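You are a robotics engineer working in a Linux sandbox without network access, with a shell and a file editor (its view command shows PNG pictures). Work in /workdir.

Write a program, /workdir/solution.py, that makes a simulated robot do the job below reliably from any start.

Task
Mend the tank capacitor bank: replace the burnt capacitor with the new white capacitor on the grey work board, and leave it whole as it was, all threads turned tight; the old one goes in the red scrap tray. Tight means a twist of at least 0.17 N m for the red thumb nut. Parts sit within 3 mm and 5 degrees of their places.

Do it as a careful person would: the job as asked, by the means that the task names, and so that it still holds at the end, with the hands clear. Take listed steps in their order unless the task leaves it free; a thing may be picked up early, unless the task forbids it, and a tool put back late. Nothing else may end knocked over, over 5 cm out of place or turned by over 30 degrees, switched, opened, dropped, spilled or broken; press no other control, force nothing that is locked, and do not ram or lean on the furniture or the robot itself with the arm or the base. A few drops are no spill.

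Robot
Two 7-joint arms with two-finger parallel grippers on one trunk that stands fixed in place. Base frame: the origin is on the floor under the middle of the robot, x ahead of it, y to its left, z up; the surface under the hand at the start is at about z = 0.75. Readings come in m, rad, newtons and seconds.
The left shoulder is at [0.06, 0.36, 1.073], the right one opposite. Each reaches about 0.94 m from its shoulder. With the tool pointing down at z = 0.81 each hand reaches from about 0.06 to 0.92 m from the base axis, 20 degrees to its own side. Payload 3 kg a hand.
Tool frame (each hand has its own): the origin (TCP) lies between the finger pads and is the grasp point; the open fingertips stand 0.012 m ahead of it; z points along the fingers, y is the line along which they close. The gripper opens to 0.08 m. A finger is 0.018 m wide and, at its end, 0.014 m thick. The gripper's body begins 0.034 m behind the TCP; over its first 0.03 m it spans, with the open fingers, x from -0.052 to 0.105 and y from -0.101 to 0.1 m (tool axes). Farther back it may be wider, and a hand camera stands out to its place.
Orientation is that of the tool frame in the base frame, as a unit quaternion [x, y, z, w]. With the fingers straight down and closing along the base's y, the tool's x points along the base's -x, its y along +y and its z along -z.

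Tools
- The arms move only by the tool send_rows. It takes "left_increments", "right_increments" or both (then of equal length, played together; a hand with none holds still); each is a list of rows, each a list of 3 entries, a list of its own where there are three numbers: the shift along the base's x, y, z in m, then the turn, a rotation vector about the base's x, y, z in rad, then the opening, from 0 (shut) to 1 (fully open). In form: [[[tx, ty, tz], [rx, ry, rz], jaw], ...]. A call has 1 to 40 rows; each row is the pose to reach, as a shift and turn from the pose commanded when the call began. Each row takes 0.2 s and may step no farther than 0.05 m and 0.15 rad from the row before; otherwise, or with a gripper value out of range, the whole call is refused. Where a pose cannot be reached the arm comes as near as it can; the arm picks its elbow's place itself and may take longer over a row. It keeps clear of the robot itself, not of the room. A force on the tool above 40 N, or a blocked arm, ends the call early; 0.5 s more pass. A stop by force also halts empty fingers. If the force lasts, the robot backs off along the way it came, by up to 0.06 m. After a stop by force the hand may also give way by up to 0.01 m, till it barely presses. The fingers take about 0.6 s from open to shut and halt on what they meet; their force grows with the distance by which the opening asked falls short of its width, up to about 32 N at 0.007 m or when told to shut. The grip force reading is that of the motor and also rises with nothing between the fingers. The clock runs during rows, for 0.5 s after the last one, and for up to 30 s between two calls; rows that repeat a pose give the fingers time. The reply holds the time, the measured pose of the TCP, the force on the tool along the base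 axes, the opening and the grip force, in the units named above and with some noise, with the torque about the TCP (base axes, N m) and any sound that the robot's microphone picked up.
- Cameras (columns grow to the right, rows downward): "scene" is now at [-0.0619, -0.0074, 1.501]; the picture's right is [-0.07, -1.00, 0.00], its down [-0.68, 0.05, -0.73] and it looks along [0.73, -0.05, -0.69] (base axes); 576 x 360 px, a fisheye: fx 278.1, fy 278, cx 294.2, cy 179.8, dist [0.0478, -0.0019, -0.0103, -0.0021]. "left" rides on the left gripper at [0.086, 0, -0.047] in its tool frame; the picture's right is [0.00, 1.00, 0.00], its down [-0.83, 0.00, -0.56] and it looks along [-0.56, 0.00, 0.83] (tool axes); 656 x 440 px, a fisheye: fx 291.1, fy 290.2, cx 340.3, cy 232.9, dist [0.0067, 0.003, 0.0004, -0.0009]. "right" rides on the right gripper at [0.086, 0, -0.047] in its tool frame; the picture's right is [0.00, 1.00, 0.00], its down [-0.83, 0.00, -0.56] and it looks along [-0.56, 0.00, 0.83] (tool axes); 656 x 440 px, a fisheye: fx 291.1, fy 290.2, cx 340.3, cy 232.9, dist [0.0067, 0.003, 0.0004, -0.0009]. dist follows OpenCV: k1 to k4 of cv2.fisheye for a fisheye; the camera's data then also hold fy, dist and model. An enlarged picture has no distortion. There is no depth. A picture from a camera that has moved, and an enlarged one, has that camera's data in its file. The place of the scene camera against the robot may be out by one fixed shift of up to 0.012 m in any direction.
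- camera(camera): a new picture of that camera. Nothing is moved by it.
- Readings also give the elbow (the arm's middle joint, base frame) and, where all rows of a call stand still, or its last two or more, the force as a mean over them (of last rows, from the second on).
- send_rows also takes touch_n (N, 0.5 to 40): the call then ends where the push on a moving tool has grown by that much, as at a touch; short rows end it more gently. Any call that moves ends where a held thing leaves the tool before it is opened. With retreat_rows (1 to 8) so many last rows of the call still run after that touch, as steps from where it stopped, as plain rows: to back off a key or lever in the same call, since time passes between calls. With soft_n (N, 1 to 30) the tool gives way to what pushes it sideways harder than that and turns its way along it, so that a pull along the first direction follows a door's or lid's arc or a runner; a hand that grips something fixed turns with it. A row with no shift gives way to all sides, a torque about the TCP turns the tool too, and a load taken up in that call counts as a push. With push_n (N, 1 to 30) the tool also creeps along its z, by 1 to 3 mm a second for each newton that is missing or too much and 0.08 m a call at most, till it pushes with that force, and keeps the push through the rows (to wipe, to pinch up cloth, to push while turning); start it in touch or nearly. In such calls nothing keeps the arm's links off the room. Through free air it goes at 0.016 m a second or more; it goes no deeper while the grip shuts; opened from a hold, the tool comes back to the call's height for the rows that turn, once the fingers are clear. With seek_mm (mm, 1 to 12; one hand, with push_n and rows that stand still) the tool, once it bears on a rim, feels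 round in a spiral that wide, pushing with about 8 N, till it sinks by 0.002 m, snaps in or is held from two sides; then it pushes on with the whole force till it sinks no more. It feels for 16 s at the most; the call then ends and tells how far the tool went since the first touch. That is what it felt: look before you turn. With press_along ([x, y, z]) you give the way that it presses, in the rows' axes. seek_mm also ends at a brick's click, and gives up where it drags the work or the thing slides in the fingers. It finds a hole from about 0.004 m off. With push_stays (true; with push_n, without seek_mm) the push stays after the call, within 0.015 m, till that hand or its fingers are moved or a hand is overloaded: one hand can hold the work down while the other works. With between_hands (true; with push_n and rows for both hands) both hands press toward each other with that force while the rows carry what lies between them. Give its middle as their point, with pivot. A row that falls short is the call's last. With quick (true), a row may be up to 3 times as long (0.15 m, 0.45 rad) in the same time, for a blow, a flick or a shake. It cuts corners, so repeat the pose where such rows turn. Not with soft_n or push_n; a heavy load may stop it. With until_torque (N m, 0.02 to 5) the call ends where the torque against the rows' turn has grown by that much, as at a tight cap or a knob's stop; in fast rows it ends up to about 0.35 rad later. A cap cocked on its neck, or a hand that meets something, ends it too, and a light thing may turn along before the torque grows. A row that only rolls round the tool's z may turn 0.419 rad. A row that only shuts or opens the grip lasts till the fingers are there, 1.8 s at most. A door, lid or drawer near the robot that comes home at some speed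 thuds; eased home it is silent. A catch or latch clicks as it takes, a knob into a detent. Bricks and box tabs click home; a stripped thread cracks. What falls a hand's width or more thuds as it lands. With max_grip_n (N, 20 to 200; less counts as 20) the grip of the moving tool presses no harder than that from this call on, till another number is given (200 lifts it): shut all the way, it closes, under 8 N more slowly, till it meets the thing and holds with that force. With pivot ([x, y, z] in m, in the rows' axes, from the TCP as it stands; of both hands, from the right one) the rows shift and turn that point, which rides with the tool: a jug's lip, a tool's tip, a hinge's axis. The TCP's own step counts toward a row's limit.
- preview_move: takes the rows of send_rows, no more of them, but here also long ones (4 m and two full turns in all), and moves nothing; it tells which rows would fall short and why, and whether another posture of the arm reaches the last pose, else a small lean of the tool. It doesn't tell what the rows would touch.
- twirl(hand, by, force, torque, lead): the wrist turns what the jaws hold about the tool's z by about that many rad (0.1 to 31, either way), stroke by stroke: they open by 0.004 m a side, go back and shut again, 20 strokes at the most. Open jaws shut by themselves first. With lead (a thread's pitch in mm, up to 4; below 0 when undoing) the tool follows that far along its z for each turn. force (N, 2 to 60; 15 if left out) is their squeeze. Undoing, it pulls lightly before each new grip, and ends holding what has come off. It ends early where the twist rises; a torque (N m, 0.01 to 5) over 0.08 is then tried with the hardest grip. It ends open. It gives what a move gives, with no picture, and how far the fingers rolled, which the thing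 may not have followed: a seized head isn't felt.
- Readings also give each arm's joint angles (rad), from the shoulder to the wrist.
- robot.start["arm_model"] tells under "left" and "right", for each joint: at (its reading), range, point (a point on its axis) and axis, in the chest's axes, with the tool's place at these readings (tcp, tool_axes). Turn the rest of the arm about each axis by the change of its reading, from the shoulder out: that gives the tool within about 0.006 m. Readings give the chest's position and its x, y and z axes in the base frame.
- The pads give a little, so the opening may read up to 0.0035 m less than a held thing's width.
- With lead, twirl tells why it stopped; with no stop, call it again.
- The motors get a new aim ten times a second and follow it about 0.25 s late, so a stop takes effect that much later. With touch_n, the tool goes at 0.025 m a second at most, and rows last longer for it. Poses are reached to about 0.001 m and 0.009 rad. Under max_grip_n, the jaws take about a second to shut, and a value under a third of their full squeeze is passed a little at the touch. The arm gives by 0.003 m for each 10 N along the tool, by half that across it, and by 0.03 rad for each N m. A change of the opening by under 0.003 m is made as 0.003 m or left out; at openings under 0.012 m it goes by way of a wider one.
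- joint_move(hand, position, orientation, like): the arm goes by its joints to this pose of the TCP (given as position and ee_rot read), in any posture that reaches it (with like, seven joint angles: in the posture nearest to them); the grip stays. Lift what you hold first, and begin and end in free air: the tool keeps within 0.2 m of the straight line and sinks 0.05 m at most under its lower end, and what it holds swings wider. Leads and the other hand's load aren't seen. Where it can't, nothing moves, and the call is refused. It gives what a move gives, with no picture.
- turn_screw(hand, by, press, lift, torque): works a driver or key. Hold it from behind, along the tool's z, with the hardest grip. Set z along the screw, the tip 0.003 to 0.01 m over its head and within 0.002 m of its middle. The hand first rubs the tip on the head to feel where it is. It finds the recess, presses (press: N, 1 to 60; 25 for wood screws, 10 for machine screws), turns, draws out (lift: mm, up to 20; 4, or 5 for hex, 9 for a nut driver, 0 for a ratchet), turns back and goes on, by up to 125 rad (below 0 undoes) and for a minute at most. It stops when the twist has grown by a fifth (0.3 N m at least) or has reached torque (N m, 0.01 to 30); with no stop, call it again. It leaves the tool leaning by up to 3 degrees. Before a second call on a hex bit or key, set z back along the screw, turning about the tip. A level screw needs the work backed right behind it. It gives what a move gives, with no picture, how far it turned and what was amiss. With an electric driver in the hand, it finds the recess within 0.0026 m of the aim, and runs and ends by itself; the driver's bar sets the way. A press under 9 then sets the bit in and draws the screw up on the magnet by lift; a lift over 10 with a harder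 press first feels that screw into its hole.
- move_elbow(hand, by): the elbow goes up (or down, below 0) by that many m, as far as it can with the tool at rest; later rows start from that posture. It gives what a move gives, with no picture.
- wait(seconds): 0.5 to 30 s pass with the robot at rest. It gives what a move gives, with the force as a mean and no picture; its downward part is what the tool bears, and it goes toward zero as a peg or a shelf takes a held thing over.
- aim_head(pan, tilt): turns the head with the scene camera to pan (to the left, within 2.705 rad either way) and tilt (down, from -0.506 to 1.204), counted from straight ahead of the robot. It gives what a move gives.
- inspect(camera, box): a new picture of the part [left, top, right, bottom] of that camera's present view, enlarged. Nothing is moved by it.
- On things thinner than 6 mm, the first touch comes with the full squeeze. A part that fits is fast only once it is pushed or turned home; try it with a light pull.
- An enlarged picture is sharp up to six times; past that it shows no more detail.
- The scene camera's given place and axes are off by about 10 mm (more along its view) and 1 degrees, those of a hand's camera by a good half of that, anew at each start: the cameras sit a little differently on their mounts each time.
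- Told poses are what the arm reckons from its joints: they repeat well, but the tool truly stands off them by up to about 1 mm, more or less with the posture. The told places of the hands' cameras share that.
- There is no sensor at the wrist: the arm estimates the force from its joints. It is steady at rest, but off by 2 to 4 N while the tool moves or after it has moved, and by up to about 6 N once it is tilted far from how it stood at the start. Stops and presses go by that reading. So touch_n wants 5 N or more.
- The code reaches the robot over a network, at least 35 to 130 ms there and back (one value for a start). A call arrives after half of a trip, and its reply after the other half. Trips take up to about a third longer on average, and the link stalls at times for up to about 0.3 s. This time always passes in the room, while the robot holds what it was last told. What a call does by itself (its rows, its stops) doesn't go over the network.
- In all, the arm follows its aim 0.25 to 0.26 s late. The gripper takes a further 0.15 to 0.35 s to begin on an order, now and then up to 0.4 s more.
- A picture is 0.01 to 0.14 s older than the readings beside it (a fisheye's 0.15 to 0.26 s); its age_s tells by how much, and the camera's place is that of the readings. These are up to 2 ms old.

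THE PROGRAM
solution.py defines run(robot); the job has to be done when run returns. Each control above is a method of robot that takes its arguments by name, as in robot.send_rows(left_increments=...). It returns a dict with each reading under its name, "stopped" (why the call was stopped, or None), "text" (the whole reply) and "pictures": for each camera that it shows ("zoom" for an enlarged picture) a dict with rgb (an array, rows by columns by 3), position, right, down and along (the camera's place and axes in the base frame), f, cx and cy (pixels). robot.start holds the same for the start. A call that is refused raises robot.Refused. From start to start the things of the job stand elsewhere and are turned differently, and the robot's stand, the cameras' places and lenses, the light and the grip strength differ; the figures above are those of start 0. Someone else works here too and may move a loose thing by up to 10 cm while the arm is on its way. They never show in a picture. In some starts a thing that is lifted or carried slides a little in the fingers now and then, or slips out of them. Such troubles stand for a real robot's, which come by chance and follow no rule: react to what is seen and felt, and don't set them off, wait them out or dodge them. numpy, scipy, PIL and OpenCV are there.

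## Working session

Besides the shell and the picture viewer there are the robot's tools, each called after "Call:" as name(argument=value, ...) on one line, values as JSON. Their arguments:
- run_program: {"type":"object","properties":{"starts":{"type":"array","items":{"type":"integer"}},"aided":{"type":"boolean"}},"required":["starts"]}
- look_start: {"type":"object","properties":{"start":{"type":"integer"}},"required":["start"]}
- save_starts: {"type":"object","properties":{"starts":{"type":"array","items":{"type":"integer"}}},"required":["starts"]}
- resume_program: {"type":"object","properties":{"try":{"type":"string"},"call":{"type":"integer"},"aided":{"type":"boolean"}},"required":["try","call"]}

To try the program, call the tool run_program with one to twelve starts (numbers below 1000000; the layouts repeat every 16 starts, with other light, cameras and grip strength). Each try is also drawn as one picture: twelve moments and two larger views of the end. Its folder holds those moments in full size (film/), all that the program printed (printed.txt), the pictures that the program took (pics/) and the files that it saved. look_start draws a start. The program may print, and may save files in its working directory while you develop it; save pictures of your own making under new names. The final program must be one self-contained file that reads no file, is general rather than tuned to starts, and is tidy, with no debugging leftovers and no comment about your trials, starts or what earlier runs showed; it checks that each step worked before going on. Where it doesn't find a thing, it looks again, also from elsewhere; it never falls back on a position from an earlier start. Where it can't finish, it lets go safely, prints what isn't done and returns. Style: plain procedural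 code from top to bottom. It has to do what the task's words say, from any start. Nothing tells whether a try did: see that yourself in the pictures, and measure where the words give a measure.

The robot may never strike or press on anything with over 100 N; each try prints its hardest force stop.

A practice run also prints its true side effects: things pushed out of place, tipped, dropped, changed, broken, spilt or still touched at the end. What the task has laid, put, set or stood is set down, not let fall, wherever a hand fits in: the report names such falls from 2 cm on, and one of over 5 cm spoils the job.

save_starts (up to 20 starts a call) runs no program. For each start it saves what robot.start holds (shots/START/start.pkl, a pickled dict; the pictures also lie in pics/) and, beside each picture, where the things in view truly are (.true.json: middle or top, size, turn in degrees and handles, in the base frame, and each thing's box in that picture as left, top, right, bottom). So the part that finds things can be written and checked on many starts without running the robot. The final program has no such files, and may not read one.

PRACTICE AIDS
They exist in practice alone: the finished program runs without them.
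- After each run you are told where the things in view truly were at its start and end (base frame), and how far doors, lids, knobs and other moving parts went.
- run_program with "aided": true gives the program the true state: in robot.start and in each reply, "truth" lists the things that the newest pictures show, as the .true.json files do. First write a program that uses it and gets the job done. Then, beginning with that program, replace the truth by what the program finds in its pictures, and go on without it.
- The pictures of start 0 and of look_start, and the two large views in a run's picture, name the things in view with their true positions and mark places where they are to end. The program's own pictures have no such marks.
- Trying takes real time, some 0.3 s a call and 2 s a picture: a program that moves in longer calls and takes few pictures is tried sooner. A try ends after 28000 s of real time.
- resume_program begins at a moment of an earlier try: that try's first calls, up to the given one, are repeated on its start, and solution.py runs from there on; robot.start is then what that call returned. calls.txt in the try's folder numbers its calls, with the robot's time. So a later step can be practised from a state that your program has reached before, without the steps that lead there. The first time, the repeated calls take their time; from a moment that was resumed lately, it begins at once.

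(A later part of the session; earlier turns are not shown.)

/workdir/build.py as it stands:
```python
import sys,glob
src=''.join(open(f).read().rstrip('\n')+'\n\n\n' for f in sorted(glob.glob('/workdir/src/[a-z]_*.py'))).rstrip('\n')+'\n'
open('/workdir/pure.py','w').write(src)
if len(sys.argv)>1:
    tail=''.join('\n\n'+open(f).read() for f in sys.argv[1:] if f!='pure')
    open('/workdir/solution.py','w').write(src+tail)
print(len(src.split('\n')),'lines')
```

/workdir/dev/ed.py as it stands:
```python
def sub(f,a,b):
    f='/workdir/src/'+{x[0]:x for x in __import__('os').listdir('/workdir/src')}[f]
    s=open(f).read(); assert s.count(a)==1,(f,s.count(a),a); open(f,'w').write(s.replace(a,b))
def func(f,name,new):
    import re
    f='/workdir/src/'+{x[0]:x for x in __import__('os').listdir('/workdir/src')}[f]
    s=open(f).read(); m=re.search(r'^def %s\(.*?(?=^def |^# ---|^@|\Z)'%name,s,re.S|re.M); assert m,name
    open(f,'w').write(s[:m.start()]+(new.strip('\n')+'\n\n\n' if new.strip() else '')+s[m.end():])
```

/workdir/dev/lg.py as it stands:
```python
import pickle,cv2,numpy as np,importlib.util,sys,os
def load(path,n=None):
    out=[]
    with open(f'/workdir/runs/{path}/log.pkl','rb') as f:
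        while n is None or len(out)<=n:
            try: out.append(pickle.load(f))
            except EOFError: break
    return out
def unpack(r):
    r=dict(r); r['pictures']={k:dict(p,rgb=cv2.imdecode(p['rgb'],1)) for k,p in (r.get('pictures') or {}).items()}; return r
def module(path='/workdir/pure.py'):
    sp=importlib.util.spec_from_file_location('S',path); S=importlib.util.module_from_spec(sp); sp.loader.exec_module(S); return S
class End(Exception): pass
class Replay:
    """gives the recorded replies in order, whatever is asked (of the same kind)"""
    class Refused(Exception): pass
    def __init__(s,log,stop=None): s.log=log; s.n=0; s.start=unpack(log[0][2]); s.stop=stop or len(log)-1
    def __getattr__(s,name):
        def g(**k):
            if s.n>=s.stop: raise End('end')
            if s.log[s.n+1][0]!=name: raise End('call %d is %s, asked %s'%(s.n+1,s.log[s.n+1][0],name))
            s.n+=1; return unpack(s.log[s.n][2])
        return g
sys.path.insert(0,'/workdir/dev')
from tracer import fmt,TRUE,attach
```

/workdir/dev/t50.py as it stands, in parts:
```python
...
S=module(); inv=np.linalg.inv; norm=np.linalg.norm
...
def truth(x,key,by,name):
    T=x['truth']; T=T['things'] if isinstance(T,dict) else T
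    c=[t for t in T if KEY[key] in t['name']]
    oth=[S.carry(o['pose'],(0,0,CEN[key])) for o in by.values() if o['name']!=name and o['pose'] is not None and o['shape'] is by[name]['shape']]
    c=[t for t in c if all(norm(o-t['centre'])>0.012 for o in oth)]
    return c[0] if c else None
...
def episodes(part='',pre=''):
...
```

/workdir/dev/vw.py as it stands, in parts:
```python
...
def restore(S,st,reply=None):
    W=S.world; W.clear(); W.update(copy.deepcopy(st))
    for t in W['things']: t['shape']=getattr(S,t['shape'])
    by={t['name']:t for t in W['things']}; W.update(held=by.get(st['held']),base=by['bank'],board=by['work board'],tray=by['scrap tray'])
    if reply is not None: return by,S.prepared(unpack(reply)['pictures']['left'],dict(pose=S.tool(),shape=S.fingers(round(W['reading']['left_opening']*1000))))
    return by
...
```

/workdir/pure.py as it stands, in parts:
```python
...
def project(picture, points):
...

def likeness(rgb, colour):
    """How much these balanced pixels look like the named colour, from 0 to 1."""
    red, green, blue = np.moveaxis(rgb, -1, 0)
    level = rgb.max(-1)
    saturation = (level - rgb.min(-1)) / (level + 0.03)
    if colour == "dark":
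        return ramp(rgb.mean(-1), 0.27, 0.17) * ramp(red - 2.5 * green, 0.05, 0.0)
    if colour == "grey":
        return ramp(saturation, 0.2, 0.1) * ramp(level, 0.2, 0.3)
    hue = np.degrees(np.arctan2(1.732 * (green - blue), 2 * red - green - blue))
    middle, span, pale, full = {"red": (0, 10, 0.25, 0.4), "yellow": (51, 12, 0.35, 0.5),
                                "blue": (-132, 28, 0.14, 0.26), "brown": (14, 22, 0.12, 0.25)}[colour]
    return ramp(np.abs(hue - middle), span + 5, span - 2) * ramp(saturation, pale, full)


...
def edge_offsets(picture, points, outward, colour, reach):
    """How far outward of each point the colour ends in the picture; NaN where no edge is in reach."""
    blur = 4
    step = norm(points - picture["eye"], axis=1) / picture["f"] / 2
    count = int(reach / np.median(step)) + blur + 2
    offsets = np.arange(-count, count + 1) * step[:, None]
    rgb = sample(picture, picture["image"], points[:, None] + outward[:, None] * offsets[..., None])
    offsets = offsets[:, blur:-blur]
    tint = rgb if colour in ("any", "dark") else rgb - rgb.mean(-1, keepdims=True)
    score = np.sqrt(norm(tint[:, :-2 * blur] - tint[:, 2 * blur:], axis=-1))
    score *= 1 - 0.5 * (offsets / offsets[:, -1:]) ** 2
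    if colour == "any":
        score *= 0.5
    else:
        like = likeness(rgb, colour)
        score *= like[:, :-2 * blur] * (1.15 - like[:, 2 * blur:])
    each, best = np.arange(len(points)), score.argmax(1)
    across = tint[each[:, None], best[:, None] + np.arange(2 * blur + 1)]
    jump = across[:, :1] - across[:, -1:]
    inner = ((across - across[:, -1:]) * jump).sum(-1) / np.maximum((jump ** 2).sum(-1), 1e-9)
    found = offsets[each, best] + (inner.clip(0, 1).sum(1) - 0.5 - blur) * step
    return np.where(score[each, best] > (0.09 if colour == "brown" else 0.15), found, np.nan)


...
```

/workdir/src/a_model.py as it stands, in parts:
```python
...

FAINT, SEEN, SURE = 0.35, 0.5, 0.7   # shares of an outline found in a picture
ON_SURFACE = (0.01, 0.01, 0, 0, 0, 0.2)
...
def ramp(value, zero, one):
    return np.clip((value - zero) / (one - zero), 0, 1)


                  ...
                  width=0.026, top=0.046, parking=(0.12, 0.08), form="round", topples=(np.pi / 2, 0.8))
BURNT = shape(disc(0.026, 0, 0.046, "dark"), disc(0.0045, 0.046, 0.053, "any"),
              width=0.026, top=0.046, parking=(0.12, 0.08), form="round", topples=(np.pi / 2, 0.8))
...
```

```bash
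cd /workdir && cat src/e_track.py src/f_handle.py
```

```text
# ---------------------------------------------------------------- keeping track

def observe():
    """Takes a picture and brings the load, the bank and the loose things near by up to date."""
    picture = take_picture()
    if world["held"]:
        track_load(picture)
    x, y, z = carry(inv(world["base"]["pose"]), tool()[:3, 3])
    share = track_bank(picture) if abs(x) < 0.11 and abs(y) < 0.04 and z < 0.18 else None
    if share is not None and share <= FAINT:
        refind_bank()
    for thing in others():
        if thing["place"] == "loose":
            thing["seen"] = norm(thing["pose"][:3, 3] - picture["eye"]) < 0.3 and track(thing, picture)
    return picture


def track_load(picture):
    """Measures how far the held part has slid in the fingers."""
    held = world["held"]
    best, best_score = held["pose"], SEEN
    for slide in (0, 0.003, 0.006):
        guess = tool() @ pose(UP * slide) @ held["grip"]
        found, share = fit([dict(held, pose=guess)], [picture], IN_FINGERS, reach=0.0025, about=tool())
        score = (share or 0) - 10 * distance(found, held["pose"])
        if score > best_score:
            best, best_score = found, score
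    held["pose"], held["grip"] = best, inv(tool()) @ best


def track_bank(picture):
    """Follows the bank's base, and gives the share of its outline that was found."""
    found, share = fit([world["base"]], [picture], (0.003, 0.003, 0, 0, 0, 0.03), reach=0.005)
    if (share or 0) > FAINT:
        set_bank(found)
    return share


def refind_bank():
    """Looks for the bank from above: where it was, and then farther and farther round that."""
    last = world["base"]["pose"]
    shifts = sorted(product(np.arange(-3, 4) * 0.035, repeat=2), key=norm)
    for aside in (0, -np.pi / 2):
        go_over(last[:3, 3], 0.22, aside)
        picture = take_picture()
        for shift, spin in product(shifts, (0, 0.3, -0.3)):
            set_bank(nudged(last, (*shift, 0), UP * spin))
            set_bank(fit([world["base"]], [picture], ON_SURFACE, reach=0.025)[0])
            if (track_bank(picture) or 0) > SURE:
                return
        set_bank(last)
    raise Unfinished("the bank cannot be found")


def track(thing, picture):
    """Follows a loose thing, also if it has been moved, and tells whether it was seen."""
    found, share = fit([thing], [picture], ON_SURFACE)
    if share is not None and share < SURE:
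        elsewhere, better = search(thing, [picture], within=0.13)
        if better > max(SURE, share + 0.2):
            found, share = elsewhere, better
    if is_seen(share):
        # A known pose is more exact than one picture is, and holds unless the thing has plainly moved.
        stayed = thing["known"] is not None and sideways(thing["shape"], found, thing["known"]) < 0.004
        thing["pose"] = thing["known"] if stayed else found
    return is_seen(share)


def height_on_stud(thing, picture):
    """How high above the board a seated part really sits; None if it is not seen there."""
    best, best_share = None, SEEN
    for rise in (0, 0.003, -0.003, 0.006, -0.006, 0.01):
        found, share = fit([dict(thing, pose=nudged(thing["pose"], UP * rise))], [picture], ALONG_STUD,
                           reach=0.0025)
        if (share or 0) > best_share + 0.03:
            best, best_share = found[2, 3] - world["base"]["pose"][2, 3], share
    return best


def is_sure_of(thing):
    """Whether a thing's pose has just been borne out, by the last picture or by a close look."""
    return thing.pop("examined", False) or thing["seen"] or is_seat(thing["place"])


def find(thing):
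    """Looks for a thing from one viewpoint after another, and makes sure of it from close by."""
    last = thing["pose"]
    thing["pose"], thing["place"] = None, "loose"
    views = [(carry(world["board"]["pose"], (x, y, 0)), 0.22, aside)
             for y, aside in ((0.05, 0), (-0.02, -2.5)) for x in (-0.05, -0.23, 0.13)]
    if last is not None:
        views = [(last[:3, 3], 0.17, aside) for aside in (0, -2.0)] + views
    for spot, height, aside in views:
        go_over(spot, height, aside)
        picture = observe()
        guess, share = search(dict(thing, pose=last), [picture], fallen=True)
        if is_seat(thing["seat"]) and is_seen(share_on_seat(thing, [picture])):
            if examine(thing, seat_pose(thing["seat"])):
                return
        if is_seen(share) and examine(thing, guess):
            return
    raise Unfinished(f"the {thing['name']} cannot be found")


def share_on_seat(thing, pictures):
    if any(other["place"] == thing["seat"] for other in seated()):
        return None
    return fit([dict(thing, pose=seat_pose(thing["seat"]))], pictures, (0.001, 0.001, 0.001, 0, 0, 0))[1]


def examine(thing, guess):
    """Settles a thing's pose from two close views, and tells whether it is really there."""
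    pictures = []
    for aside in (0, -np.pi / 2):
        go_over(guess[:3, 3], 0.13, aside)
        pictures.append(observe())
    trial = dict(thing, pose=guess)
    resting, resting_share = search(trial, pictures, 0.06, fallen=True)
    askew, askew_share = search(trial, pictures, 0.06, fallen=True, freedom=ANYHOW)
    options = [(resting_share, resting, "loose"), (askew_share - 0.1, askew, "loose")]
    if is_seat(thing["seat"]):
        options.append(((share_on_seat(thing, pictures) or 0) + 0.1, seat_pose(thing["seat"]), thing["seat"]))
    share, found, place = max(options, key=lambda option: option[0])
    if not is_seen(share):
        return False
    if thing["shape"] is NUT and place == "loose" and abs(found[2, 2]) > 0.9:
        if any(shows_boss(found, picture) for picture in pictures) != (found[2, 2] < 0):
            found = found @ pose(UP * NUT["top"], (np.pi, 0, 0))
    thing.update(pose=found, known=found, place=place, examined=True, toppled=lean_of(found) > STEEP)
    return True


def shows_boss(frame, picture):
    """Whether a nut that lies flat shows the dark flank of its boss, and so is upside down."""
    top = carry(frame, UP * NUT["top"] / 2) + UP * NUT["top"] / 2
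    toward = picture["eye"] - top
    angles = np.arctan2(toward[1], toward[0]) + np.linspace(-0.6, 0.6, 7)
    rays = np.c_[np.cos(angles), np.sin(angles), 0 * angles][:, None] * np.linspace(0.004, 0.012, 17)[:, None]
    red = sample(picture, picture["image"], top + rays)[..., 0].mean(0)
    brim = np.minimum(np.maximum.accumulate(red), np.maximum.accumulate(red[::-1])[::-1])
    return bool((red < 0.94 * brim).any())


# ---------------------------------------------------------------- handling

def aim(plan, thing, target, gap):
    """Hovers over the planned pose until a fresh look no longer changes the plan."""
    goal = plan(thing, target)
    for _ in range(4):
        if goal is None:
            break
        travel(above(goal, gap, world["table"] + 0.08 * (not world["held"])))
        world["picture"] = observe()
        previous, goal = goal, plan(thing, target)
        if goal is not None and distance(goal, previous) < 0.004 and norm(turn_between(goal, previous)) < 0.1:
            break
    return goal


def sink(height, overshoot=0.0):
    """Lowers the tool to a touch, or this far past the height; tells how far above that it ends."""
    if feel_along(height - overshoot) and tool()[2, 3] > height + 0.003:
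        feel_along(height - overshoot, force=9)
    return tool()[2, 3] - height


def rise_clear():
    travel(above(tool(), 0.03))


def surround(thing, grasp):
    """Lowers the open fingers round the thing."""
    if grasp is None or not is_sure_of(thing):
        raise Astray("it is not where it was")
    travel(above(grasp, 0.03))
    if sink(grasp[2, 3]) > 0.003:
        raise Astray("the fingers met something on their way to it")


def check_grip(thing):
    if abs(world["reading"]["left_opening"] - thing["shape"]["width"] + 0.001) > 0.003:
        raise Astray("the fingers did not close on it")


def lift(thing):
    """Takes up the gripped thing and draws it clear of all that it sits on."""
    thing["place"], world["held"] = "held", thing
    clear = above(tool(), 0.005)[2, 3]
    if feel_along(clear, force=15) and feel_along(clear, force=20):
        raise Astray("it is stuck")


def pick(thing, target):
    world["opening"] = thing["shape"]["width"] + FINGER_ROOM
    grasp = aim(plan_grasp, thing, target, 0.05)
    entry = None if grasp is None else way_in(thing, grasp, relief(others()))
    surround(thing, entry)
    if entry is not grasp and not follow(path(tool(), grasp, 0.005), touch_n=8):
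        raise Astray("the fingers met something on their way to it")
    set_fingers(0)
    check_grip(thing)
    # The pads centre the thing and square it up; in the other directions it stays where it was.
    missed = inv(tool()) @ grasp
    thing["grip"] = (pose(missed[:3, 3] * (1, 0, 1), turn_between(pose(), missed) * (0, 1, 0))
                     @ inv(grasp) @ thing["pose"])
    lift(thing)


def let_go(thing):
    world["held"] = None
    set_fingers(thing["shape"]["width"] + FINGER_ROOM)
    rise_clear()


def line_up(thing, goal):
    """Repeats the approach until the arm's scatter leaves no point of the load far to one side."""
    for _ in range(6):
        travel(goal)
        if sideways(thing["shape"], thing["pose"], goal @ thing["grip"]) < 0.0005:
            return


def put(thing, target):
    """Sets the held thing down at the target; false, and still holding it, if it does not go there."""
    for offset in SEAT_OFFSETS if is_seat(target) else [(0, 0)] * 3:
        release = aim(plan_release, thing, target, 0.014)
        if release is None:
            return False
        if target == "tray" and not is_sure_of(world["tray"]):
            find(world["tray"])
            continue
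        if is_seat(target):
            release = release @ pose((*offset, 0))
            line_up(thing, above(release, 0.004))
        else:
            travel(above(release, 0.004))
        gap = sink(release[2, 3], OVERSHOOT)
        if 0.001 - OVERSHOOT < gap < (0.003 if is_seat(target) else 0.005):
            let_go(thing)
            check_placed(thing, target)
            return True
        feel_along(above(release, 0.005)[2, 3], force=20)
    return False


def check_placed(thing, target):
    """Makes sure by a picture of where the thing has come to rest."""
    if is_seat(target):
        thing["place"], thing["pose"] = target, seat_pose(target)
        height = height_on_stud(thing, observe())
        stayed = height is not None and abs(height - target[1]) < 0.003
    else:
        upright = lean_of(thing["pose"]) < 0.06
        thing["pose"] = nudged(thing["pose"], turn=np.cross(thing["pose"][:3, 2], UP))
        thing["place"], thing["known"] = "loose", thing["pose"]
        observe()
        stayed = upright and thing["seen"] and not thing["toppled"]
    if not stayed:
        find(thing)


def is_at(thing, target):
    if target == "tray":
        middle = carry(inv(world["tray"]["pose"]) @ thing["pose"], UP * thing["shape"]["top"] / 2)
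        return np.abs(middle).max() < 0.036
    return thing["place"] == target if is_seat(target) else not thing["toppled"]


def take(thing, target):
    """Takes the thing up, and tells where it can go: the target, or else a free spot on the way."""
    if thing["shape"] is NUT and is_seat(thing["place"]):
        unscrew(thing)
        return target
    for step in (target, "parked"):
        if plan_grasp(thing, step) is not None:
            pick(thing, step)
            return step
    raise Unfinished(f"the fingers cannot get round the {thing['name']}")


def transfer(thing, target):
    """Moves a part to a seat on the bank, to the tray, or to a free spot ("parked")."""
    for _ in range(10):
        try:
            step = take(thing, target)
            if put(thing, step):
                if step == target and is_at(thing, target):
                    return
            elif put(thing, "parked"):
                find(thing)
            else:
                raise Unfinished(f"there is no place to put the {thing['name']} down")
        except Astray as trouble:
            recover(thing, trouble)
    raise Unfinished(f"the {thing['name']} does not go where it belongs")


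def recover(thing, trouble):
    """Lets go, and finds out where the thing is now."""
    print(f"Looking for the {thing['name']} again: {trouble}.")
    let_go(thing)
    world["robot"].wait(seconds=1.5)
    if not is_seat(thing["place"]) or height_on_stud(thing, observe()) is None:
        find(thing)


# ---------------------------------------------------------------- the nuts

def stroke(nut, angle):
    """Grips the nut and turns it with the wrist: above 0 undoes it, below 0 presses it on."""
    roll(0, -NUT_PRESS * (angle < 0), angle)
    check_grip(nut)
    x, height = nut["place"]
    nut["place"] = (x, float(np.clip(height + angle * LEAD_PER_RAD, NUT_SEAT, NUT_START)))
    nut["pose"] = seat_pose(nut["place"])


def swing_back(nut, end):
    """Opens the fingers and turns them to where the next stroke begins, level with the nut."""
    goal = plan_turn(nut, end)
    roll(NUT["width"] + FINGER_ROOM, goal[2, 3] - tool()[2, 3], hand_angles(goal)[0] - hand_angles(tool())[0])


def unscrew(nut):
    """Turns the nut until it follows a light pull, and lifts it off."""
    world["opening"] = NUT["width"] + FINGER_ROOM
    surround(nut, aim(plan_turn, nut, -1, 0.04))
    for _ in range(24):
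        stroke(nut, np.clip((NUT_START - nut["place"][1]) / LEAD_PER_RAD + 0.3, SHORT_STROKE, WRIST_SWEEP))
        if nut["place"][1] > NUT_START - 0.0003:
            nut["grip"], start = inv(tool()) @ nudged(nut["pose"], centring(nut)), tool()
            send([row(UP * 0.004)] * 3)
            if tool()[2, 3] - start[2, 3] > 0.0025:
                lift(nut)
                return
            send([row(UP * -0.004)])
        swing_back(nut, -1)
    rise_clear()
    raise Unfinished(f"the {nut['name']} does not come off")


def centring(nut):
    return (tool() - nut["pose"])[:3, 3] * (1, 1, 0)


def run_down(nut):
    """Turns the nut down its stud until it is about to bear on the guard."""
    for _ in range(4):
        world["opening"] = NUT["width"] + FINGER_ROOM
        grasp = aim(plan_turn, nut, 1, 0.04)
        height = height_on_stud(nut, world["picture"])
        if height is not None:
            nut["place"] = (nut["place"][0], float(np.clip(height, NUT_SEAT, NUT_START)))
            nut["pose"] = seat_pose(nut["place"])
        strokes = int((nut["place"][1] - NUT_SEAT - 0.0005) / (WRIST_SWEEP * LEAD_PER_RAD))
        if strokes <= 0:
            return
        surround(nut, at_height(grasp, plan_turn(nut, 1)[2, 3]))
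        for _ in range(strokes):
            stroke(nut, -WRIST_SWEEP)
            swing_back(nut, 1)
        rise_clear()
    raise Unfinished(f"the {nut['name']} does not run down its thread")


def tighten(nut):
    """Turns the nut until it no longer gives under the twist asked for."""
    world["opening"] = NUT["width"] + FINGER_ROOM
    surround(nut, aim(plan_turn, nut, 0.3, 0.04))
    for _ in range(8):
        stroke(nut, -SHORT_STROKE)
        swing_back(nut, 0.3)
        reply = world["reading"] = world["robot"].twirl(
            hand="left", by=4.5, force=60, torque=NUT_TORQUE, lead=THREAD_PITCH * 1000)
        rolled = re.search(r"fingers rolled: (\S+)", reply["text"])
        if "stopped:" in reply["text"] and rolled and abs(float(rolled[1])) < 0.15:
            rise_clear()
            return
        swing_back(nut, 0.3)
    rise_clear()
    raise Unfinished(f"the {nut['name']} does not get tight")


def persist(step, nut):
    """Repeats a step on a nut for as long as it goes astray."""
    for _ in range(4):
        try:
            step(nut)
            return
        except Astray as trouble:
            recover(nut, trouble)
            if not is_seat(nut["place"]):
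                transfer(nut, nut["seat"])
    raise Unfinished(f"the {nut['name']} cannot be turned")
```

```bash
cd /workdir && cat src/g_run.py && cat dev/t50.py && cat dev/dropper.py && ls runs 2>/dev/null | tail -30; ls
```

```text
# ---------------------------------------------------------------- the job

def bank_in(pictures):
    """A rough pose of the bank, from the long yellow patch of its guard; None if there is none."""
    for picture in pictures:
        for middle, length, yaw in patches(picture, dict(name="", shape=GUARD), GUARD_SEAT + 0.007):
            if 0.14 < length < 0.26:
                rough = pose(np.r_[middle[:2], world["table"] + BOARD_THICKNESS], UP * yaw)
                return rough if rough[:2, 1] @ middle[:2] < 0 else nudged(rough, turn=UP * np.pi)
    return None


def overview():
    """Finds the bank from afar, then from above, and gives the picture from above."""
    pictures = [prepared(picture) for picture in world["robot"].start["pictures"].values()]
    for y in (0.3, 0.05, -0.15, 0.15):
        world["board"]["pose"] = bank_in(pictures)
        if world["board"]["pose"] is not None:
            go_over(carry(world["board"]["pose"], (-0.06, 0.03, 0)), 0.25)
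            picture = take_picture()
            rough = world["board"]["pose"] = bank_in([picture])
            if rough is not None:
                set_bank(rough)
                return picture
        travel(hand_pose((0.6, y, 1.1), 0))
        pictures = [take_picture()]
    raise Unfinished("the bank cannot be found")


def balance_colours(picture):
    """Scales the colours so that the work board comes out a middle grey."""
    points = carry(world["board"]["pose"], list(product(np.linspace(-0.25, 0.25, 40), (0.06, 0.07, 0.08), [0])))
    points = points[unhidden(picture, points, others())]
    world["gain"] = world["gain"] * 0.55 / np.median(sample(picture, picture["image"], points[None])[0], 0)


def survey_bank(guard, nuts):
    """Measures the bank, and how the camera sits on the hand, from several sides."""
    picture = overview()
    balance_colours(picture)
    pictures = [prepared(picture, picture["hand"])]
    for x, aside in ((0, -np.pi / 2), (0.07, 0), (-0.084, np.pi / 2), (-0.084, 0), (None, None)):
        found, share = fit([world["base"], guard, *nuts], pictures, (0.02, 0.02, 0, 0, 0, 0.1),
                           reach=0.016, camera_play=CAMERA_PLAY)
        set_bank(found)
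        if x is not None:
            go_over(carry(found, (x, 0, 0)), 0.15, aside)
            pictures.append(take_picture())
    if (share or 0) < SURE:
        raise Unfinished("the bank does not look as expected")
    return pictures


def gauge_height(nut):
    """Touches the top of a nut, and moves the whole model to the height that this shows."""
    world["opening"] = NUT["width"] / 2
    top = nut["pose"][2, 3] + NUT["top"] + FINGERTIP
    travel(hand_pose(np.r_[nut["pose"][:2, 3], top + 0.03], working_heading()))
    error = sink(top, 0.03)
    rise_clear()
    if abs(error) > 0.025:
        raise Unfinished("the bank does not stand where it seemed to")
    world["table"] += error
    world["mount"][2] -= error
    for thing in others():
        thing["pose"] = nudged(thing["pose"], UP * error)


def darkest(capacitors, pictures):
    """The capacitor whose side looks darkest."""
    levels = []
    for capacitor in capacitors:
        angles, heights = np.meshgrid(np.linspace(0.6, 2.5, 12), np.linspace(0.012, 0.036, 8))
        side = np.c_[0.013 * np.cos(angles.ravel()), 0.013 * np.sin(angles.ravel()), heights.ravel()]
        points = carry(capacitor["pose"], side)
        levels.append(np.median(np.concatenate([
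            sample(picture, picture["image"], points[None])[0, unhidden(picture, points, others())].min(1)
            for picture in pictures])))
    if not min(levels) < 0.6 * sorted(levels)[1]:
        raise Unfinished("no capacitor looks burnt")
    return capacitors[np.argmin(levels)]


def spot(thing, pictures):
    """Finds a loose thing in the pictures at hand, or else by looking round."""
    found, share = max((search(thing, [picture]) for picture in pictures), key=lambda result: result[1])
    if share > SURE:
        thing["pose"] = found
    else:
        find(thing)


def mend(to_do):
    world["board"] = add_thing("work board", BOARD, "fixed")
    world["base"] = add_thing("bank", BASE, "fixed")
    capacitors = [add_thing(f"capacitor {k + 1}", CAPACITOR, (x, CAPACITOR_SEAT)) for k, x in enumerate(CUPS)]
    bar = add_thing("bus bar", BAR, (0, BAR_SEAT))
    sleeves = [add_thing(f"sleeve {k + 1}", SLEEVE, (x, SLEEVE_SEAT)) for k, x in enumerate(STUDS)]
    guard = add_thing("guard", GUARD, (0, GUARD_SEAT))
    nuts = [add_thing(f"nut {k + 1}", NUT, (x, NUT_SEAT)) for k, x in enumerate(STUDS)]
    world["tray"] = add_thing("scrap tray", TRAY)
    new = add_thing("new capacitor", CAPACITOR)

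    rest_right_arm()
    pictures = survey_bank(guard, nuts)
    gauge_height(nuts[0])
    for picture in pictures:
        correct_camera(picture)
    board, share = fit([world["board"]], pictures[::2], (0.03, 0.03, 0, 0, 0, 0.1), reach=0.04)
    if not is_seen(share):
        raise Unfinished("the work board cannot be found")
    world["board"]["pose"] = board
    burnt = darkest(capacitors, pictures)
    burnt.update(name="burnt capacitor", shape=BURNT)
    spot(world["tray"], pictures)
    spot(new, pictures)
    new["seat"] = burnt["seat"]
    for nut in nuts:
        nut["seat"] = (nut["seat"][0], NUT_START)

    stack = [*nuts, guard, *sleeves, bar]
    for part in stack:
        transfer(part, "parked")
    to_do.pop(0)
    transfer(burnt, "tray")
    burnt["place"] = "scrapped"
    to_do.pop(0)
    transfer(new, new["seat"])
    to_do.pop(0)
    for part in reversed(stack):
        transfer(part, part["seat"])
    to_do.pop(0)
    # Both nuts are run down before either is tightened, lest the first one lever the stack.
    for nut in nuts:
        persist(run_down, nut)
    for nut in nuts + nuts[:1]:
        persist(tighten, nut)
    to_do.pop(0)


def withdraw():
    """Sets down whatever is still held, and takes the hand clear of the work."""
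    held = world["held"]
    try:
        if held and not put(held, "parked"):
            sink(world["table"])
    except (Unfinished, Astray) as trouble:
        print(f"The {held['name']} may not be where it was meant to rest: {trouble}.")
    world["held"] = None
    set_fingers(min(world["reading"]["left_opening"] + FINGER_ROOM, FULL_OPENING))
    feel_along(max(tool()[2, 3], world["table"] + 0.15), force=20)
    follow(drawn_in(path(tool(), at_height(tool(), max(tool()[2, 3], world["table"] + 0.25)), 0.035)))


def run(robot):
    world.clear()
    world.update(robot=robot, reading=robot.start, things=[], held=None, opening=0.04,
                 table=TABLE_HEIGHT, mount=np.zeros(6), gain=np.full(3, 1 / 255))
    to_do = ["taking the bank apart", "putting the burnt capacitor in the tray",
             "fitting the new capacitor", "putting the bank together", "tightening the nuts"]
    try:
        mend(to_do)
        print("The bank is mended.")
    except (Unfinished, Astray, robot.Refused) as trouble:
        print(f"Stopped: {trouble}. Not done: {', '.join(to_do)}.")
    withdraw()
"""offline test of search on the pictures of recorded find episodes: t50.py [part] [run prefix]"""
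from vw import *
import re,time
S=module(); inv=np.linalg.inv; norm=np.linalg.norm
KEY={'guard':'guard','nut':'nut','sleeve':'sleeve','bus':'bus bar','new':'white cap','burnt':'burnt'}
CEN={'guard':.0095,'nut':.0065,'sleeve':.009,'bus':.0085,'new':.0265,'burnt':.0265}
def truth(x,key,by,name):
    T=x['truth']; T=T['things'] if isinstance(T,dict) else T
    c=[t for t in T if KEY[key] in t['name']]
    oth=[S.carry(o['pose'],(0,0,CEN[key])) for o in by.values() if o['name']!=name and o['pose'] is not None and o['shape'] is by[name]['shape']]
    c=[t for t in c if all(norm(o-t['centre'])>0.012 for o in oth)]
    return c[0] if c else None
def desc(T,sh,t,key):
    if T is None: return '-'
    e=(S.carry(T,(0,0,CEN[key]))-t['centre'])*1e3; l=np.degrees(S.lean_of(T)); bad=norm(e)>5 or abs(l-(t.get('tilt') or 0))>20
    return '%s%.0fmm l%.0f %.2f'%('!!' if bad else '',norm(e),l,sh)
def episodes(part='',pre=''):
    for run in allruns():
        if not run.startswith(pre): continue
        tr=open(f'/workdir/runs/{run}/trace.txt').read(); ms=list(re.finditer(r' (\d+) > find (.*)',tr))
        if not ms: continue
        ev=snapped(run)
        for m in ms:
            name=m[2].strip(); key=name.split()[0]
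            if key not in KEY or not name.startswith(part): continue
            pics=[]
            for kind,i,st,x in ev:
                if i<=int(m[1]): continue
                if kind!='pic' or {t['name']:t for t in st['things']}[name]['pose'] is not None: break
                pics.append((i,st,x))
            yield run,int(m[1]),name,key,pics
if __name__=='__main__':
  for run,c,name,key,pics in episodes(*sys.argv[1:3]):
    out=[]; P=[]; t=None; t0=time.time()
    for i,st,x in pics[:3]:
        by,pic=restore(S,st,x); t=truth(x,key,by,name) or t; P.append(pic)
    if t is None or t['centre'][2]<0.7: continue
    last=S.pose(t['centre'],(0,0,np.pi/4)); th=dict(by[name],pose=last)
    out.append('one '+desc(*S.search(th,P[:1],fallen=True),t,key))
    if len(P)==3:
        out.append('two '+desc(*S.search(th,P[1:],0.06,True),t,key)); out.append('any '+desc(*S.search(th,P[1:],0.06,True,S.ANYHOW),t,key))
        if key=='nut':
            for l in (0,np.pi):
                r=[S.fit([dict(th,pose=g)],P[1:],S.ON_SURFACE,reach=0.009)[1] or 0 for g in S.likely_poses(P[1],th,[l])]; out.append('%.2f'%max(r+[0]))
    print(run[1:3]+run[9:],c,name,((inv(TRUE)@np.r_[t['centre'],1])[:3]*1e3).round().astype(int),'tilt',t.get('tilt'),'|',' | '.join(out),'%.0fs'%(time.time()-t0))
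_rng=np.random.default_rng(); _lift=lift; _send=send; _due={}
def lift(thing):
    _lift(thing)
    _due.clear()
    if thing['name'] not in _done.get('names',()) and _rng.random()<0.5: _due.update(rows=int(_rng.integers(1,11)))
_done={}
def send(rows,**options):
    if _due and world['held'] and not options:
        k=_due['rows']
        if k>len(rows): _due['rows']-=len(rows)
        else:
            _due.clear(); h=world['held']; o=(h['shape']['width']+0.008)/FULL_OPENING
            k=max(k-1,0); rows=[[r[0],r[1],r[2] if i<k else o] for i,r in enumerate(rows[:k+2])]
            world['reading']=world['robot'].send_rows(left_increments=rows)
            print('DROP',h['name'],'t',world['reading']['t'])
            return _send([row(UP*0.0)])
    return _send(rows,**options)
016_start34
016_start35
016_start36
016_start39
016_start41
016_start43
017_start1
017_start10
017_start12
017_start14
017_start2
017_start3
017_start4
017_start5
017_start6
017_start7
017_start8
017_start9
018_start44
018_start45
018_start46
018_start47
018_start48
018_start49
018_start50
018_start51
018_start52
018_start53
018_start54
018_start55
__pycache__
build.py
dev
m.png
m1.png
m2.png
pics
pure.py
runs
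shots
solution.py
src
start0
summ.py
```

```bash
cd /workdir && python3 build.py && cd dev && time python3 t50.py burnt; cat vw.py; cat pv.py
```

```text
1404 lines
1712 149 burnt capacitor [ 72 128   7] tilt 90 | one !!21mm l46 0.50 | two - | any - 4s
172 216 burnt capacitor [-180   23   26] tilt 0 | one !!1mm l46 0.53 4s
176 218 burnt capacitor [-27   9  35] tilt 90 | one !!184mm l90 0.71 | two !!10mm l90 0.36 | any 3mm l93 0.38 7s
from lg import *
import copy
def replay(run,stop,path='/workdir/pure.py',hook=None):
    """replays a run with a given program up to a call; returns module and the robot"""
    S=module(path); R=Replay(load(run,stop),stop)
    if hook: hook(S,R)
    try: S.run(R)
    except End as e:
        if str(e)!='end': print('replay ended:',e)
    return S,R
def draw(S,pic,things,zoom=2,box=None,raw=False):
    im=np.clip(pic['image']*255*1.3,0,255).astype(np.uint8)[...,::-1].copy(); im=cv2.resize(im,None,fx=zoom,fy=zoom,interpolation=cv2.INTER_CUBIC)
    for t in things:
        for solid in t['shape']['marks']:
            P,O=S.outline(solid,t['pose'],pic['eye']); free=S.unhidden(pic,P+0.0007*O,S.others(t)+[t])
            if not free.any(): continue
            P,O=P[free],O[free]; f=S.edge_offsets(pic,P,O,solid['colour'],0.0015)
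            for p,ok in zip(S.project(pic,P),np.abs(f)<0.0015): cv2.circle(im,tuple(np.rint((p+0.5)*zoom-0.5).astype(int)),1,(0,255,0) if ok else (255,0,255),-1)
    if box: im=im[box[1]*zoom:box[3]*zoom,box[0]*zoom:box[2]*zoom]
    return im
def snaps(run,calls,path):
    """world states right after the pictures of these calls"""
    out={}
    def hook(S,R):
        f=S.take_picture
        def g():
            p=f()
            if R.n in calls: W=S.world; out[R.n]=(p,copy.deepcopy({k:v for k,v in W.items() if k not in('robot','picture')},{id(t['shape']):t['shape'] for t in W['things']}))
            return p
        S.take_picture=g
    S,R=replay(run,max(calls),path,hook); return S,out
def restore(S,st,reply=None):
    W=S.world; W.clear(); W.update(copy.deepcopy(st))
    for t in W['things']: t['shape']=getattr(S,t['shape'])
    by={t['name']:t for t in W['things']}; W.update(held=by.get(st['held']),base=by['bank'],board=by['work board'],tray=by['scrap tray'])
    if reply is not None: return by,S.prepared(unpack(reply)['pictures']['left'],dict(pose=S.tool(),shape=S.fingers(round(W['reading']['left_opening']*1000))))
    return by
def snapped(run): return pickle.load(open(f'/tmp/snap/{run}.pkl','rb'))
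import glob
def allruns(): return sorted(os.path.basename(f)[:-4] for f in glob.glob('/tmp/snap/*.pkl'))
from lg import *
# pv.py RUN call,call,... [zoom] -> /tmp/v.png
run=sys.argv[1]; cs=[int(c) for c in sys.argv[2].split(',')]; L=load(run,max(cs)); ims=[]
box=[int(x) for x in sys.argv[3].split(',')] if len(sys.argv)>3 else [0,0,656,440]; z=float(sys.argv[4]) if len(sys.argv)>4 else 1
for c in cs:
    im=unpack(L[c][2])['pictures']['left']['rgb'][box[1]:box[3],box[0]:box[2],::-1].copy(); im=cv2.resize(im,None,fx=z,fy=z,interpolation=cv2.INTER_CUBIC); cv2.putText(im,str(c),(5,20),0,0.7,(255,255,255),2); ims.append(im)
if len(ims)%2 and len(ims)>1: ims.append(0*ims[0])
cv2.imwrite('/tmp/v.png',np.vstack([np.hstack(ims[i:i+2]) for i in range(0,len(ims),2)]))
real	0m16.084s
user	0m15.959s
sys	0m0.274s
```

```bash
cd /workdir/dev && cat > t56.py <<'EOF'
from t50 import *
ims=[]
for run,c,name,key,pics in episodes('burnt'):
    for i,st,x in pics[:3]:
        by,pic=restore(S,st,x); t=truth(x,key,by,name)
        if t is None: continue
        p=S.project(pic,np.array([t['centre']]))[0].astype(int)
        im=np.clip(pic['image']*255*1.6,0,255).astype(np.uint8)[...,::-1]
        m=(S.likeness(pic['image'],'dark')*255).astype(np.uint8)
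        def crop(a):
            a=cv2.copyMakeBorder(a,100,100,100,100,cv2.BORDER_CONSTANT); return cv2.resize(a[p[1]+100-70:p[1]+170,p[0]+30:p[0]+170],None,fx=2,fy=2,interpolation=cv2.INTER_CUBIC)
        ims.append(np.vstack([crop(im),crop(np.dstack([m]*3))])); print(run,i,t, np.median(pic['image'][p[1]-3:p[1]+4,p[0]-3:p[0]+4].reshape(-1,3),0))
cv2.imwrite('/tmp/v.png',np.hstack(ims[:7]))
EOF
python3 t56.py
```

```text
017_start12 151 {'name': 'burnt capacitor', 'centre': [0.724, 0.198, 0.763], 'size': [0.026, 0.026, 0.053], 'yaw': -45.0, 'tilt': 90, 'foot_top_z': [0.746, 0.78]} [0.20442478 0.17486574 0.14316879]
017_start12 153 {'name': 'burnt capacitor', 'centre': [0.724, 0.198, 0.763], 'size': [0.026, 0.026, 0.053], 'yaw': -45.0, 'tilt': 90, 'foot_top_z': [0.746, 0.78]} [nan nan nan]
017_start12 155 {'name': 'burnt capacitor', 'centre': [0.724, 0.198, 0.763], 'size': [0.026, 0.026, 0.053], 'yaw': -45.0, 'tilt': 90, 'foot_top_z': [0.746, 0.78]} [0.20442478 0.16068743 0.125815  ]
017_start2 218 {'name': 'burnt capacitor', 'centre': [0.62, -0.054, 0.782], 'size': [0.026, 0.026, 0.053], 'yaw': -96.0, 'tilt': 0, 'foot_top_z': [0.756, 0.809]} [0.2313362  0.19352473 0.16325459]
017_start6 220 {'name': 'burnt capacitor', 'centre': [0.738, 0.044, 0.791], 'size': [0.026, 0.026, 0.053], 'yaw': -130.0, 'tilt': 90, 'foot_top_z': [0.775, 0.806]} [0.3703142  0.2957983  0.23942818]
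017_start6 222 {'name': 'burnt capacitor', 'centre': [0.738, 0.044, 0.791], 'size': [0.026, 0.026, 0.053], 'yaw': -130.0, 'tilt': 90, 'foot_top_z': [0.775, 0.806]} [0.28318146 0.23747188 0.20696335]
017_start6 224 {'name': 'burnt capacitor', 'centre': [0.738, 0.044, 0.791], 'size': [0.026, 0.026, 0.053], 'yaw': -130.0, 'tilt': 90, 'foot_top_z': [0.775, 0.806]} [0.09148939 0.08332346 0.07304589]
numpy/_core/fromnumeric.py:3860: RuntimeWarning: Mean of empty slice.
  return _methods._mean(a, axis=axis, dtype=dtype,
numpy/_core/_methods.py:136: RuntimeWarning: invalid value encountered in divide
  ret = um.true_divide(
```

View /tmp/v.png

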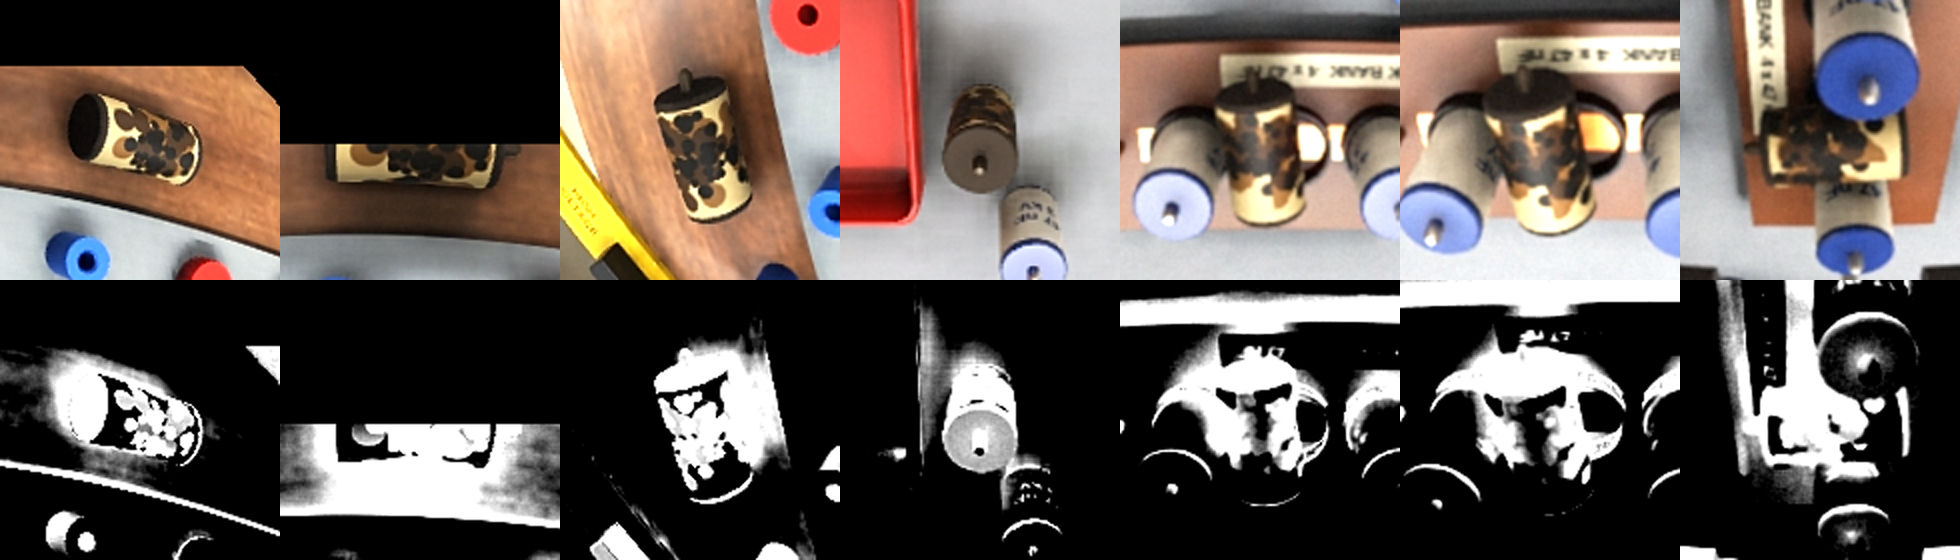

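```bash
cd /workdir && python3 - <<'EOF'
exec(open('/workdir/dev/ed.py').read())
sub('b','''    if colour == "any":
        score *= 0.5
''','''    if colour in ("any", "dark"):
        score *= 0.5
''')
EOF
python3 build.py && cd dev && time python3 t50.py burnt
```

```text
1404 lines
1712 149 burnt capacitor [ 72 128   7] tilt 90 | one !!18mm l0 0.67 | two - | any - 4s
172 216 burnt capacitor [-180   23   26] tilt 0 | one !!207mm l90 0.66 3s
176 218 burnt capacitor [-27   9  35] tilt 90 | one !!182mm l90 0.71 | two !!9mm l90 0.65 | any !!6mm l99 0.69 6s
real	0m13.641s
user	0m13.606s
sys	0m0.251s
```

```bash
cd /workdir/dev && cat > t56.py <<'EOF'
from t50 import *
ims=[]
for run,c,name,key,pics in episodes('burnt'):
    for i,st,x in pics[:3]:
        by,pic=restore(S,st,x); t=truth(x,key,by,name)
        if t is None or i==153: continue
        p=S.project(pic,np.array([t['centre']]))[0].astype(int)
        rgb=cv2.GaussianBlur(pic['image'],(0,0),0.8)
        im=np.clip(pic['image']*255*1.6,0,255).astype(np.uint8)[...,::-1]
        r,g,b=np.moveaxis(rgb,-1,0); level=rgb.max(-1); sat=(level-rgb.min(-1))/(level+0.03); hue=np.degrees(np.arctan2(1.732*(g-b),2*r-g-b))
        def crop(a):
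            a=cv2.copyMakeBorder(a,100,100,100,100,cv2.BORDER_CONSTANT); return cv2.resize(a[p[1]+100-70:p[1]+170,p[0]+30:p[0]+170],None,fx=2,fy=2,interpolation=cv2.INTER_NEAREST)
        cm=lambda a,lo,hi: cv2.applyColorMap((np.clip((a-lo)/(hi-lo),0,1)*255).astype(np.uint8),cv2.COLORMAP_JET)
        ims.append(np.vstack([crop(im),crop(cm(hue,0,60)),crop(cm(sat,0,0.8)),crop(cm(level,0,0.8))]))
cv2.imwrite('/tmp/v.png',np.hstack(ims[:7]))
EOF
python3 t56.py
```

```text
(no output)
```

View /tmp/v.png

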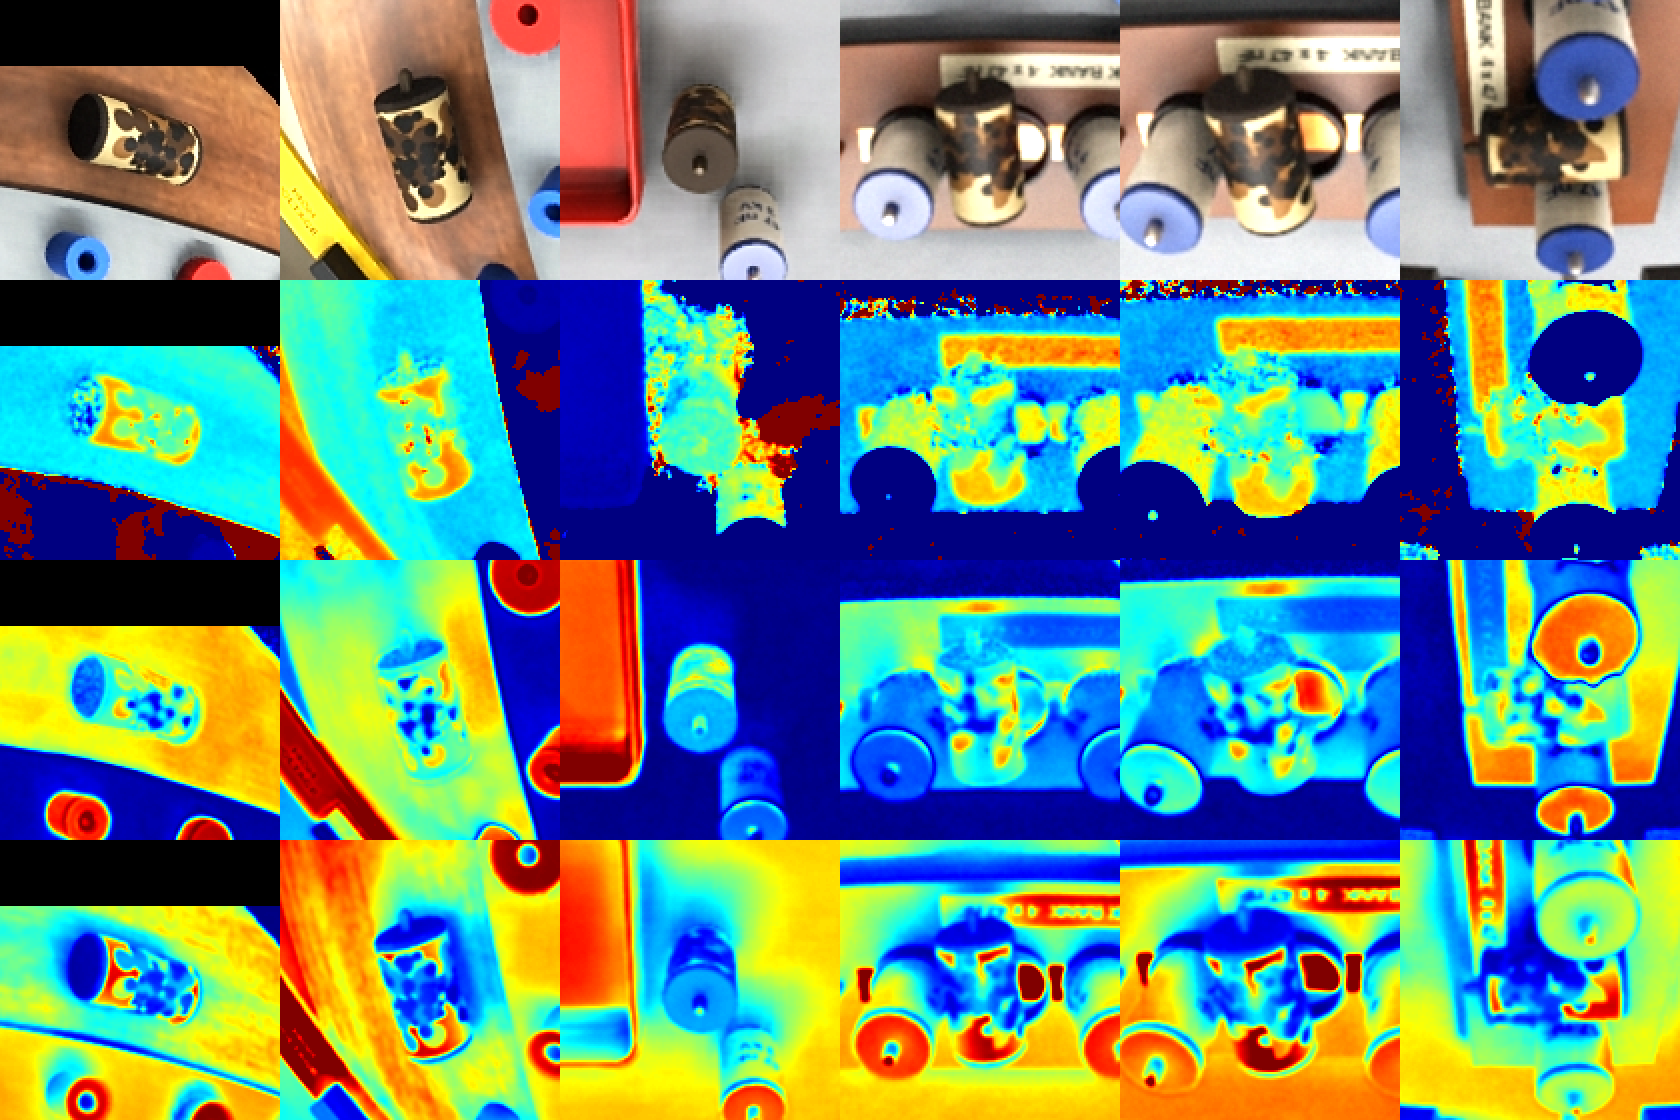

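```bash
cd /workdir && python3 - <<'EOF'
exec(open('/workdir/dev/ed.py').read())
sub('b','''    if colour in ("any", "dark"):
        score *= 0.5
''','''    if colour == "any":
        score *= 0.5
''')
func('b','likeness','''def likeness(rgb, colour):
    """How much these balanced pixels look like the named colour, from 0 to 1."""
    red, green, blue = np.moveaxis(rgb, -1, 0)
    level = rgb.max(-1)
    saturation = (level - rgb.min(-1)) / (level + 0.03)
    if colour == "grey":
        return ramp(saturation, 0.2, 0.1) * ramp(level, 0.2, 0.3)
    if colour == "scorched":
        soot = ramp(level, 0.32, 0.24) * ramp(saturation, 0.47, 0.37) * ramp(saturation + 0.5 * (0.15 - level), 0.03, 0.1)
        return np.maximum(soot, likeness(rgb, "tan"))
    hue = np.degrees(np.arctan2(1.732 * (green - blue), 2 * red - green - blue))
    middle, span, pale, full = HUES[colour]
    return ramp(np.abs(hue - middle), span + 5, span - 2) * ramp(saturation, pale, full)
''')
sub('a','''FAINT, SEEN''','''# For each colour: its hue and the span round it in degrees, and the saturations at which it begins and is full.
HUES = {"red": (0, 10, 0.25, 0.4), "yellow": (51, 12, 0.35, 0.5), "blue": (-132, 28, 0.14, 0.26),
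        "brown": (14, 22, 0.12, 0.25), "tan": (37, 7, 0.22, 0.3)}
FAINT, SEEN''')
sub('a','0.046, "dark")','0.046, "scorched")')
sub('b','("any", "dark")','("any", "scorched")')
EOF
python3 build.py && cd dev && time python3 t50.py burnt; sed -i 's/crop(cm(hue,0,60)),crop(cm(sat,0,0.8)),crop(cm(level,0,0.8))/crop(cm(S.likeness(pic["image"],"scorched"),0,1))/' t56.py; python3 t56.py
```

```text
1407 lines
1712 149 burnt capacitor [ 72 128   7] tilt 90 | one 1mm l90 0.72 | two !!18mm l46 0.45 | any !!6mm l114 0.49 6s
172 216 burnt capacitor [-180   23   26] tilt 0 | one 2mm l0 0.97 4s
176 218 burnt capacitor [-27   9  35] tilt 90 | one !!163mm l46 1.00 | two !!82mm l90 0.14 | any - 4s
real	0m15.321s
user	0m15.340s
sys	0m0.200s
```

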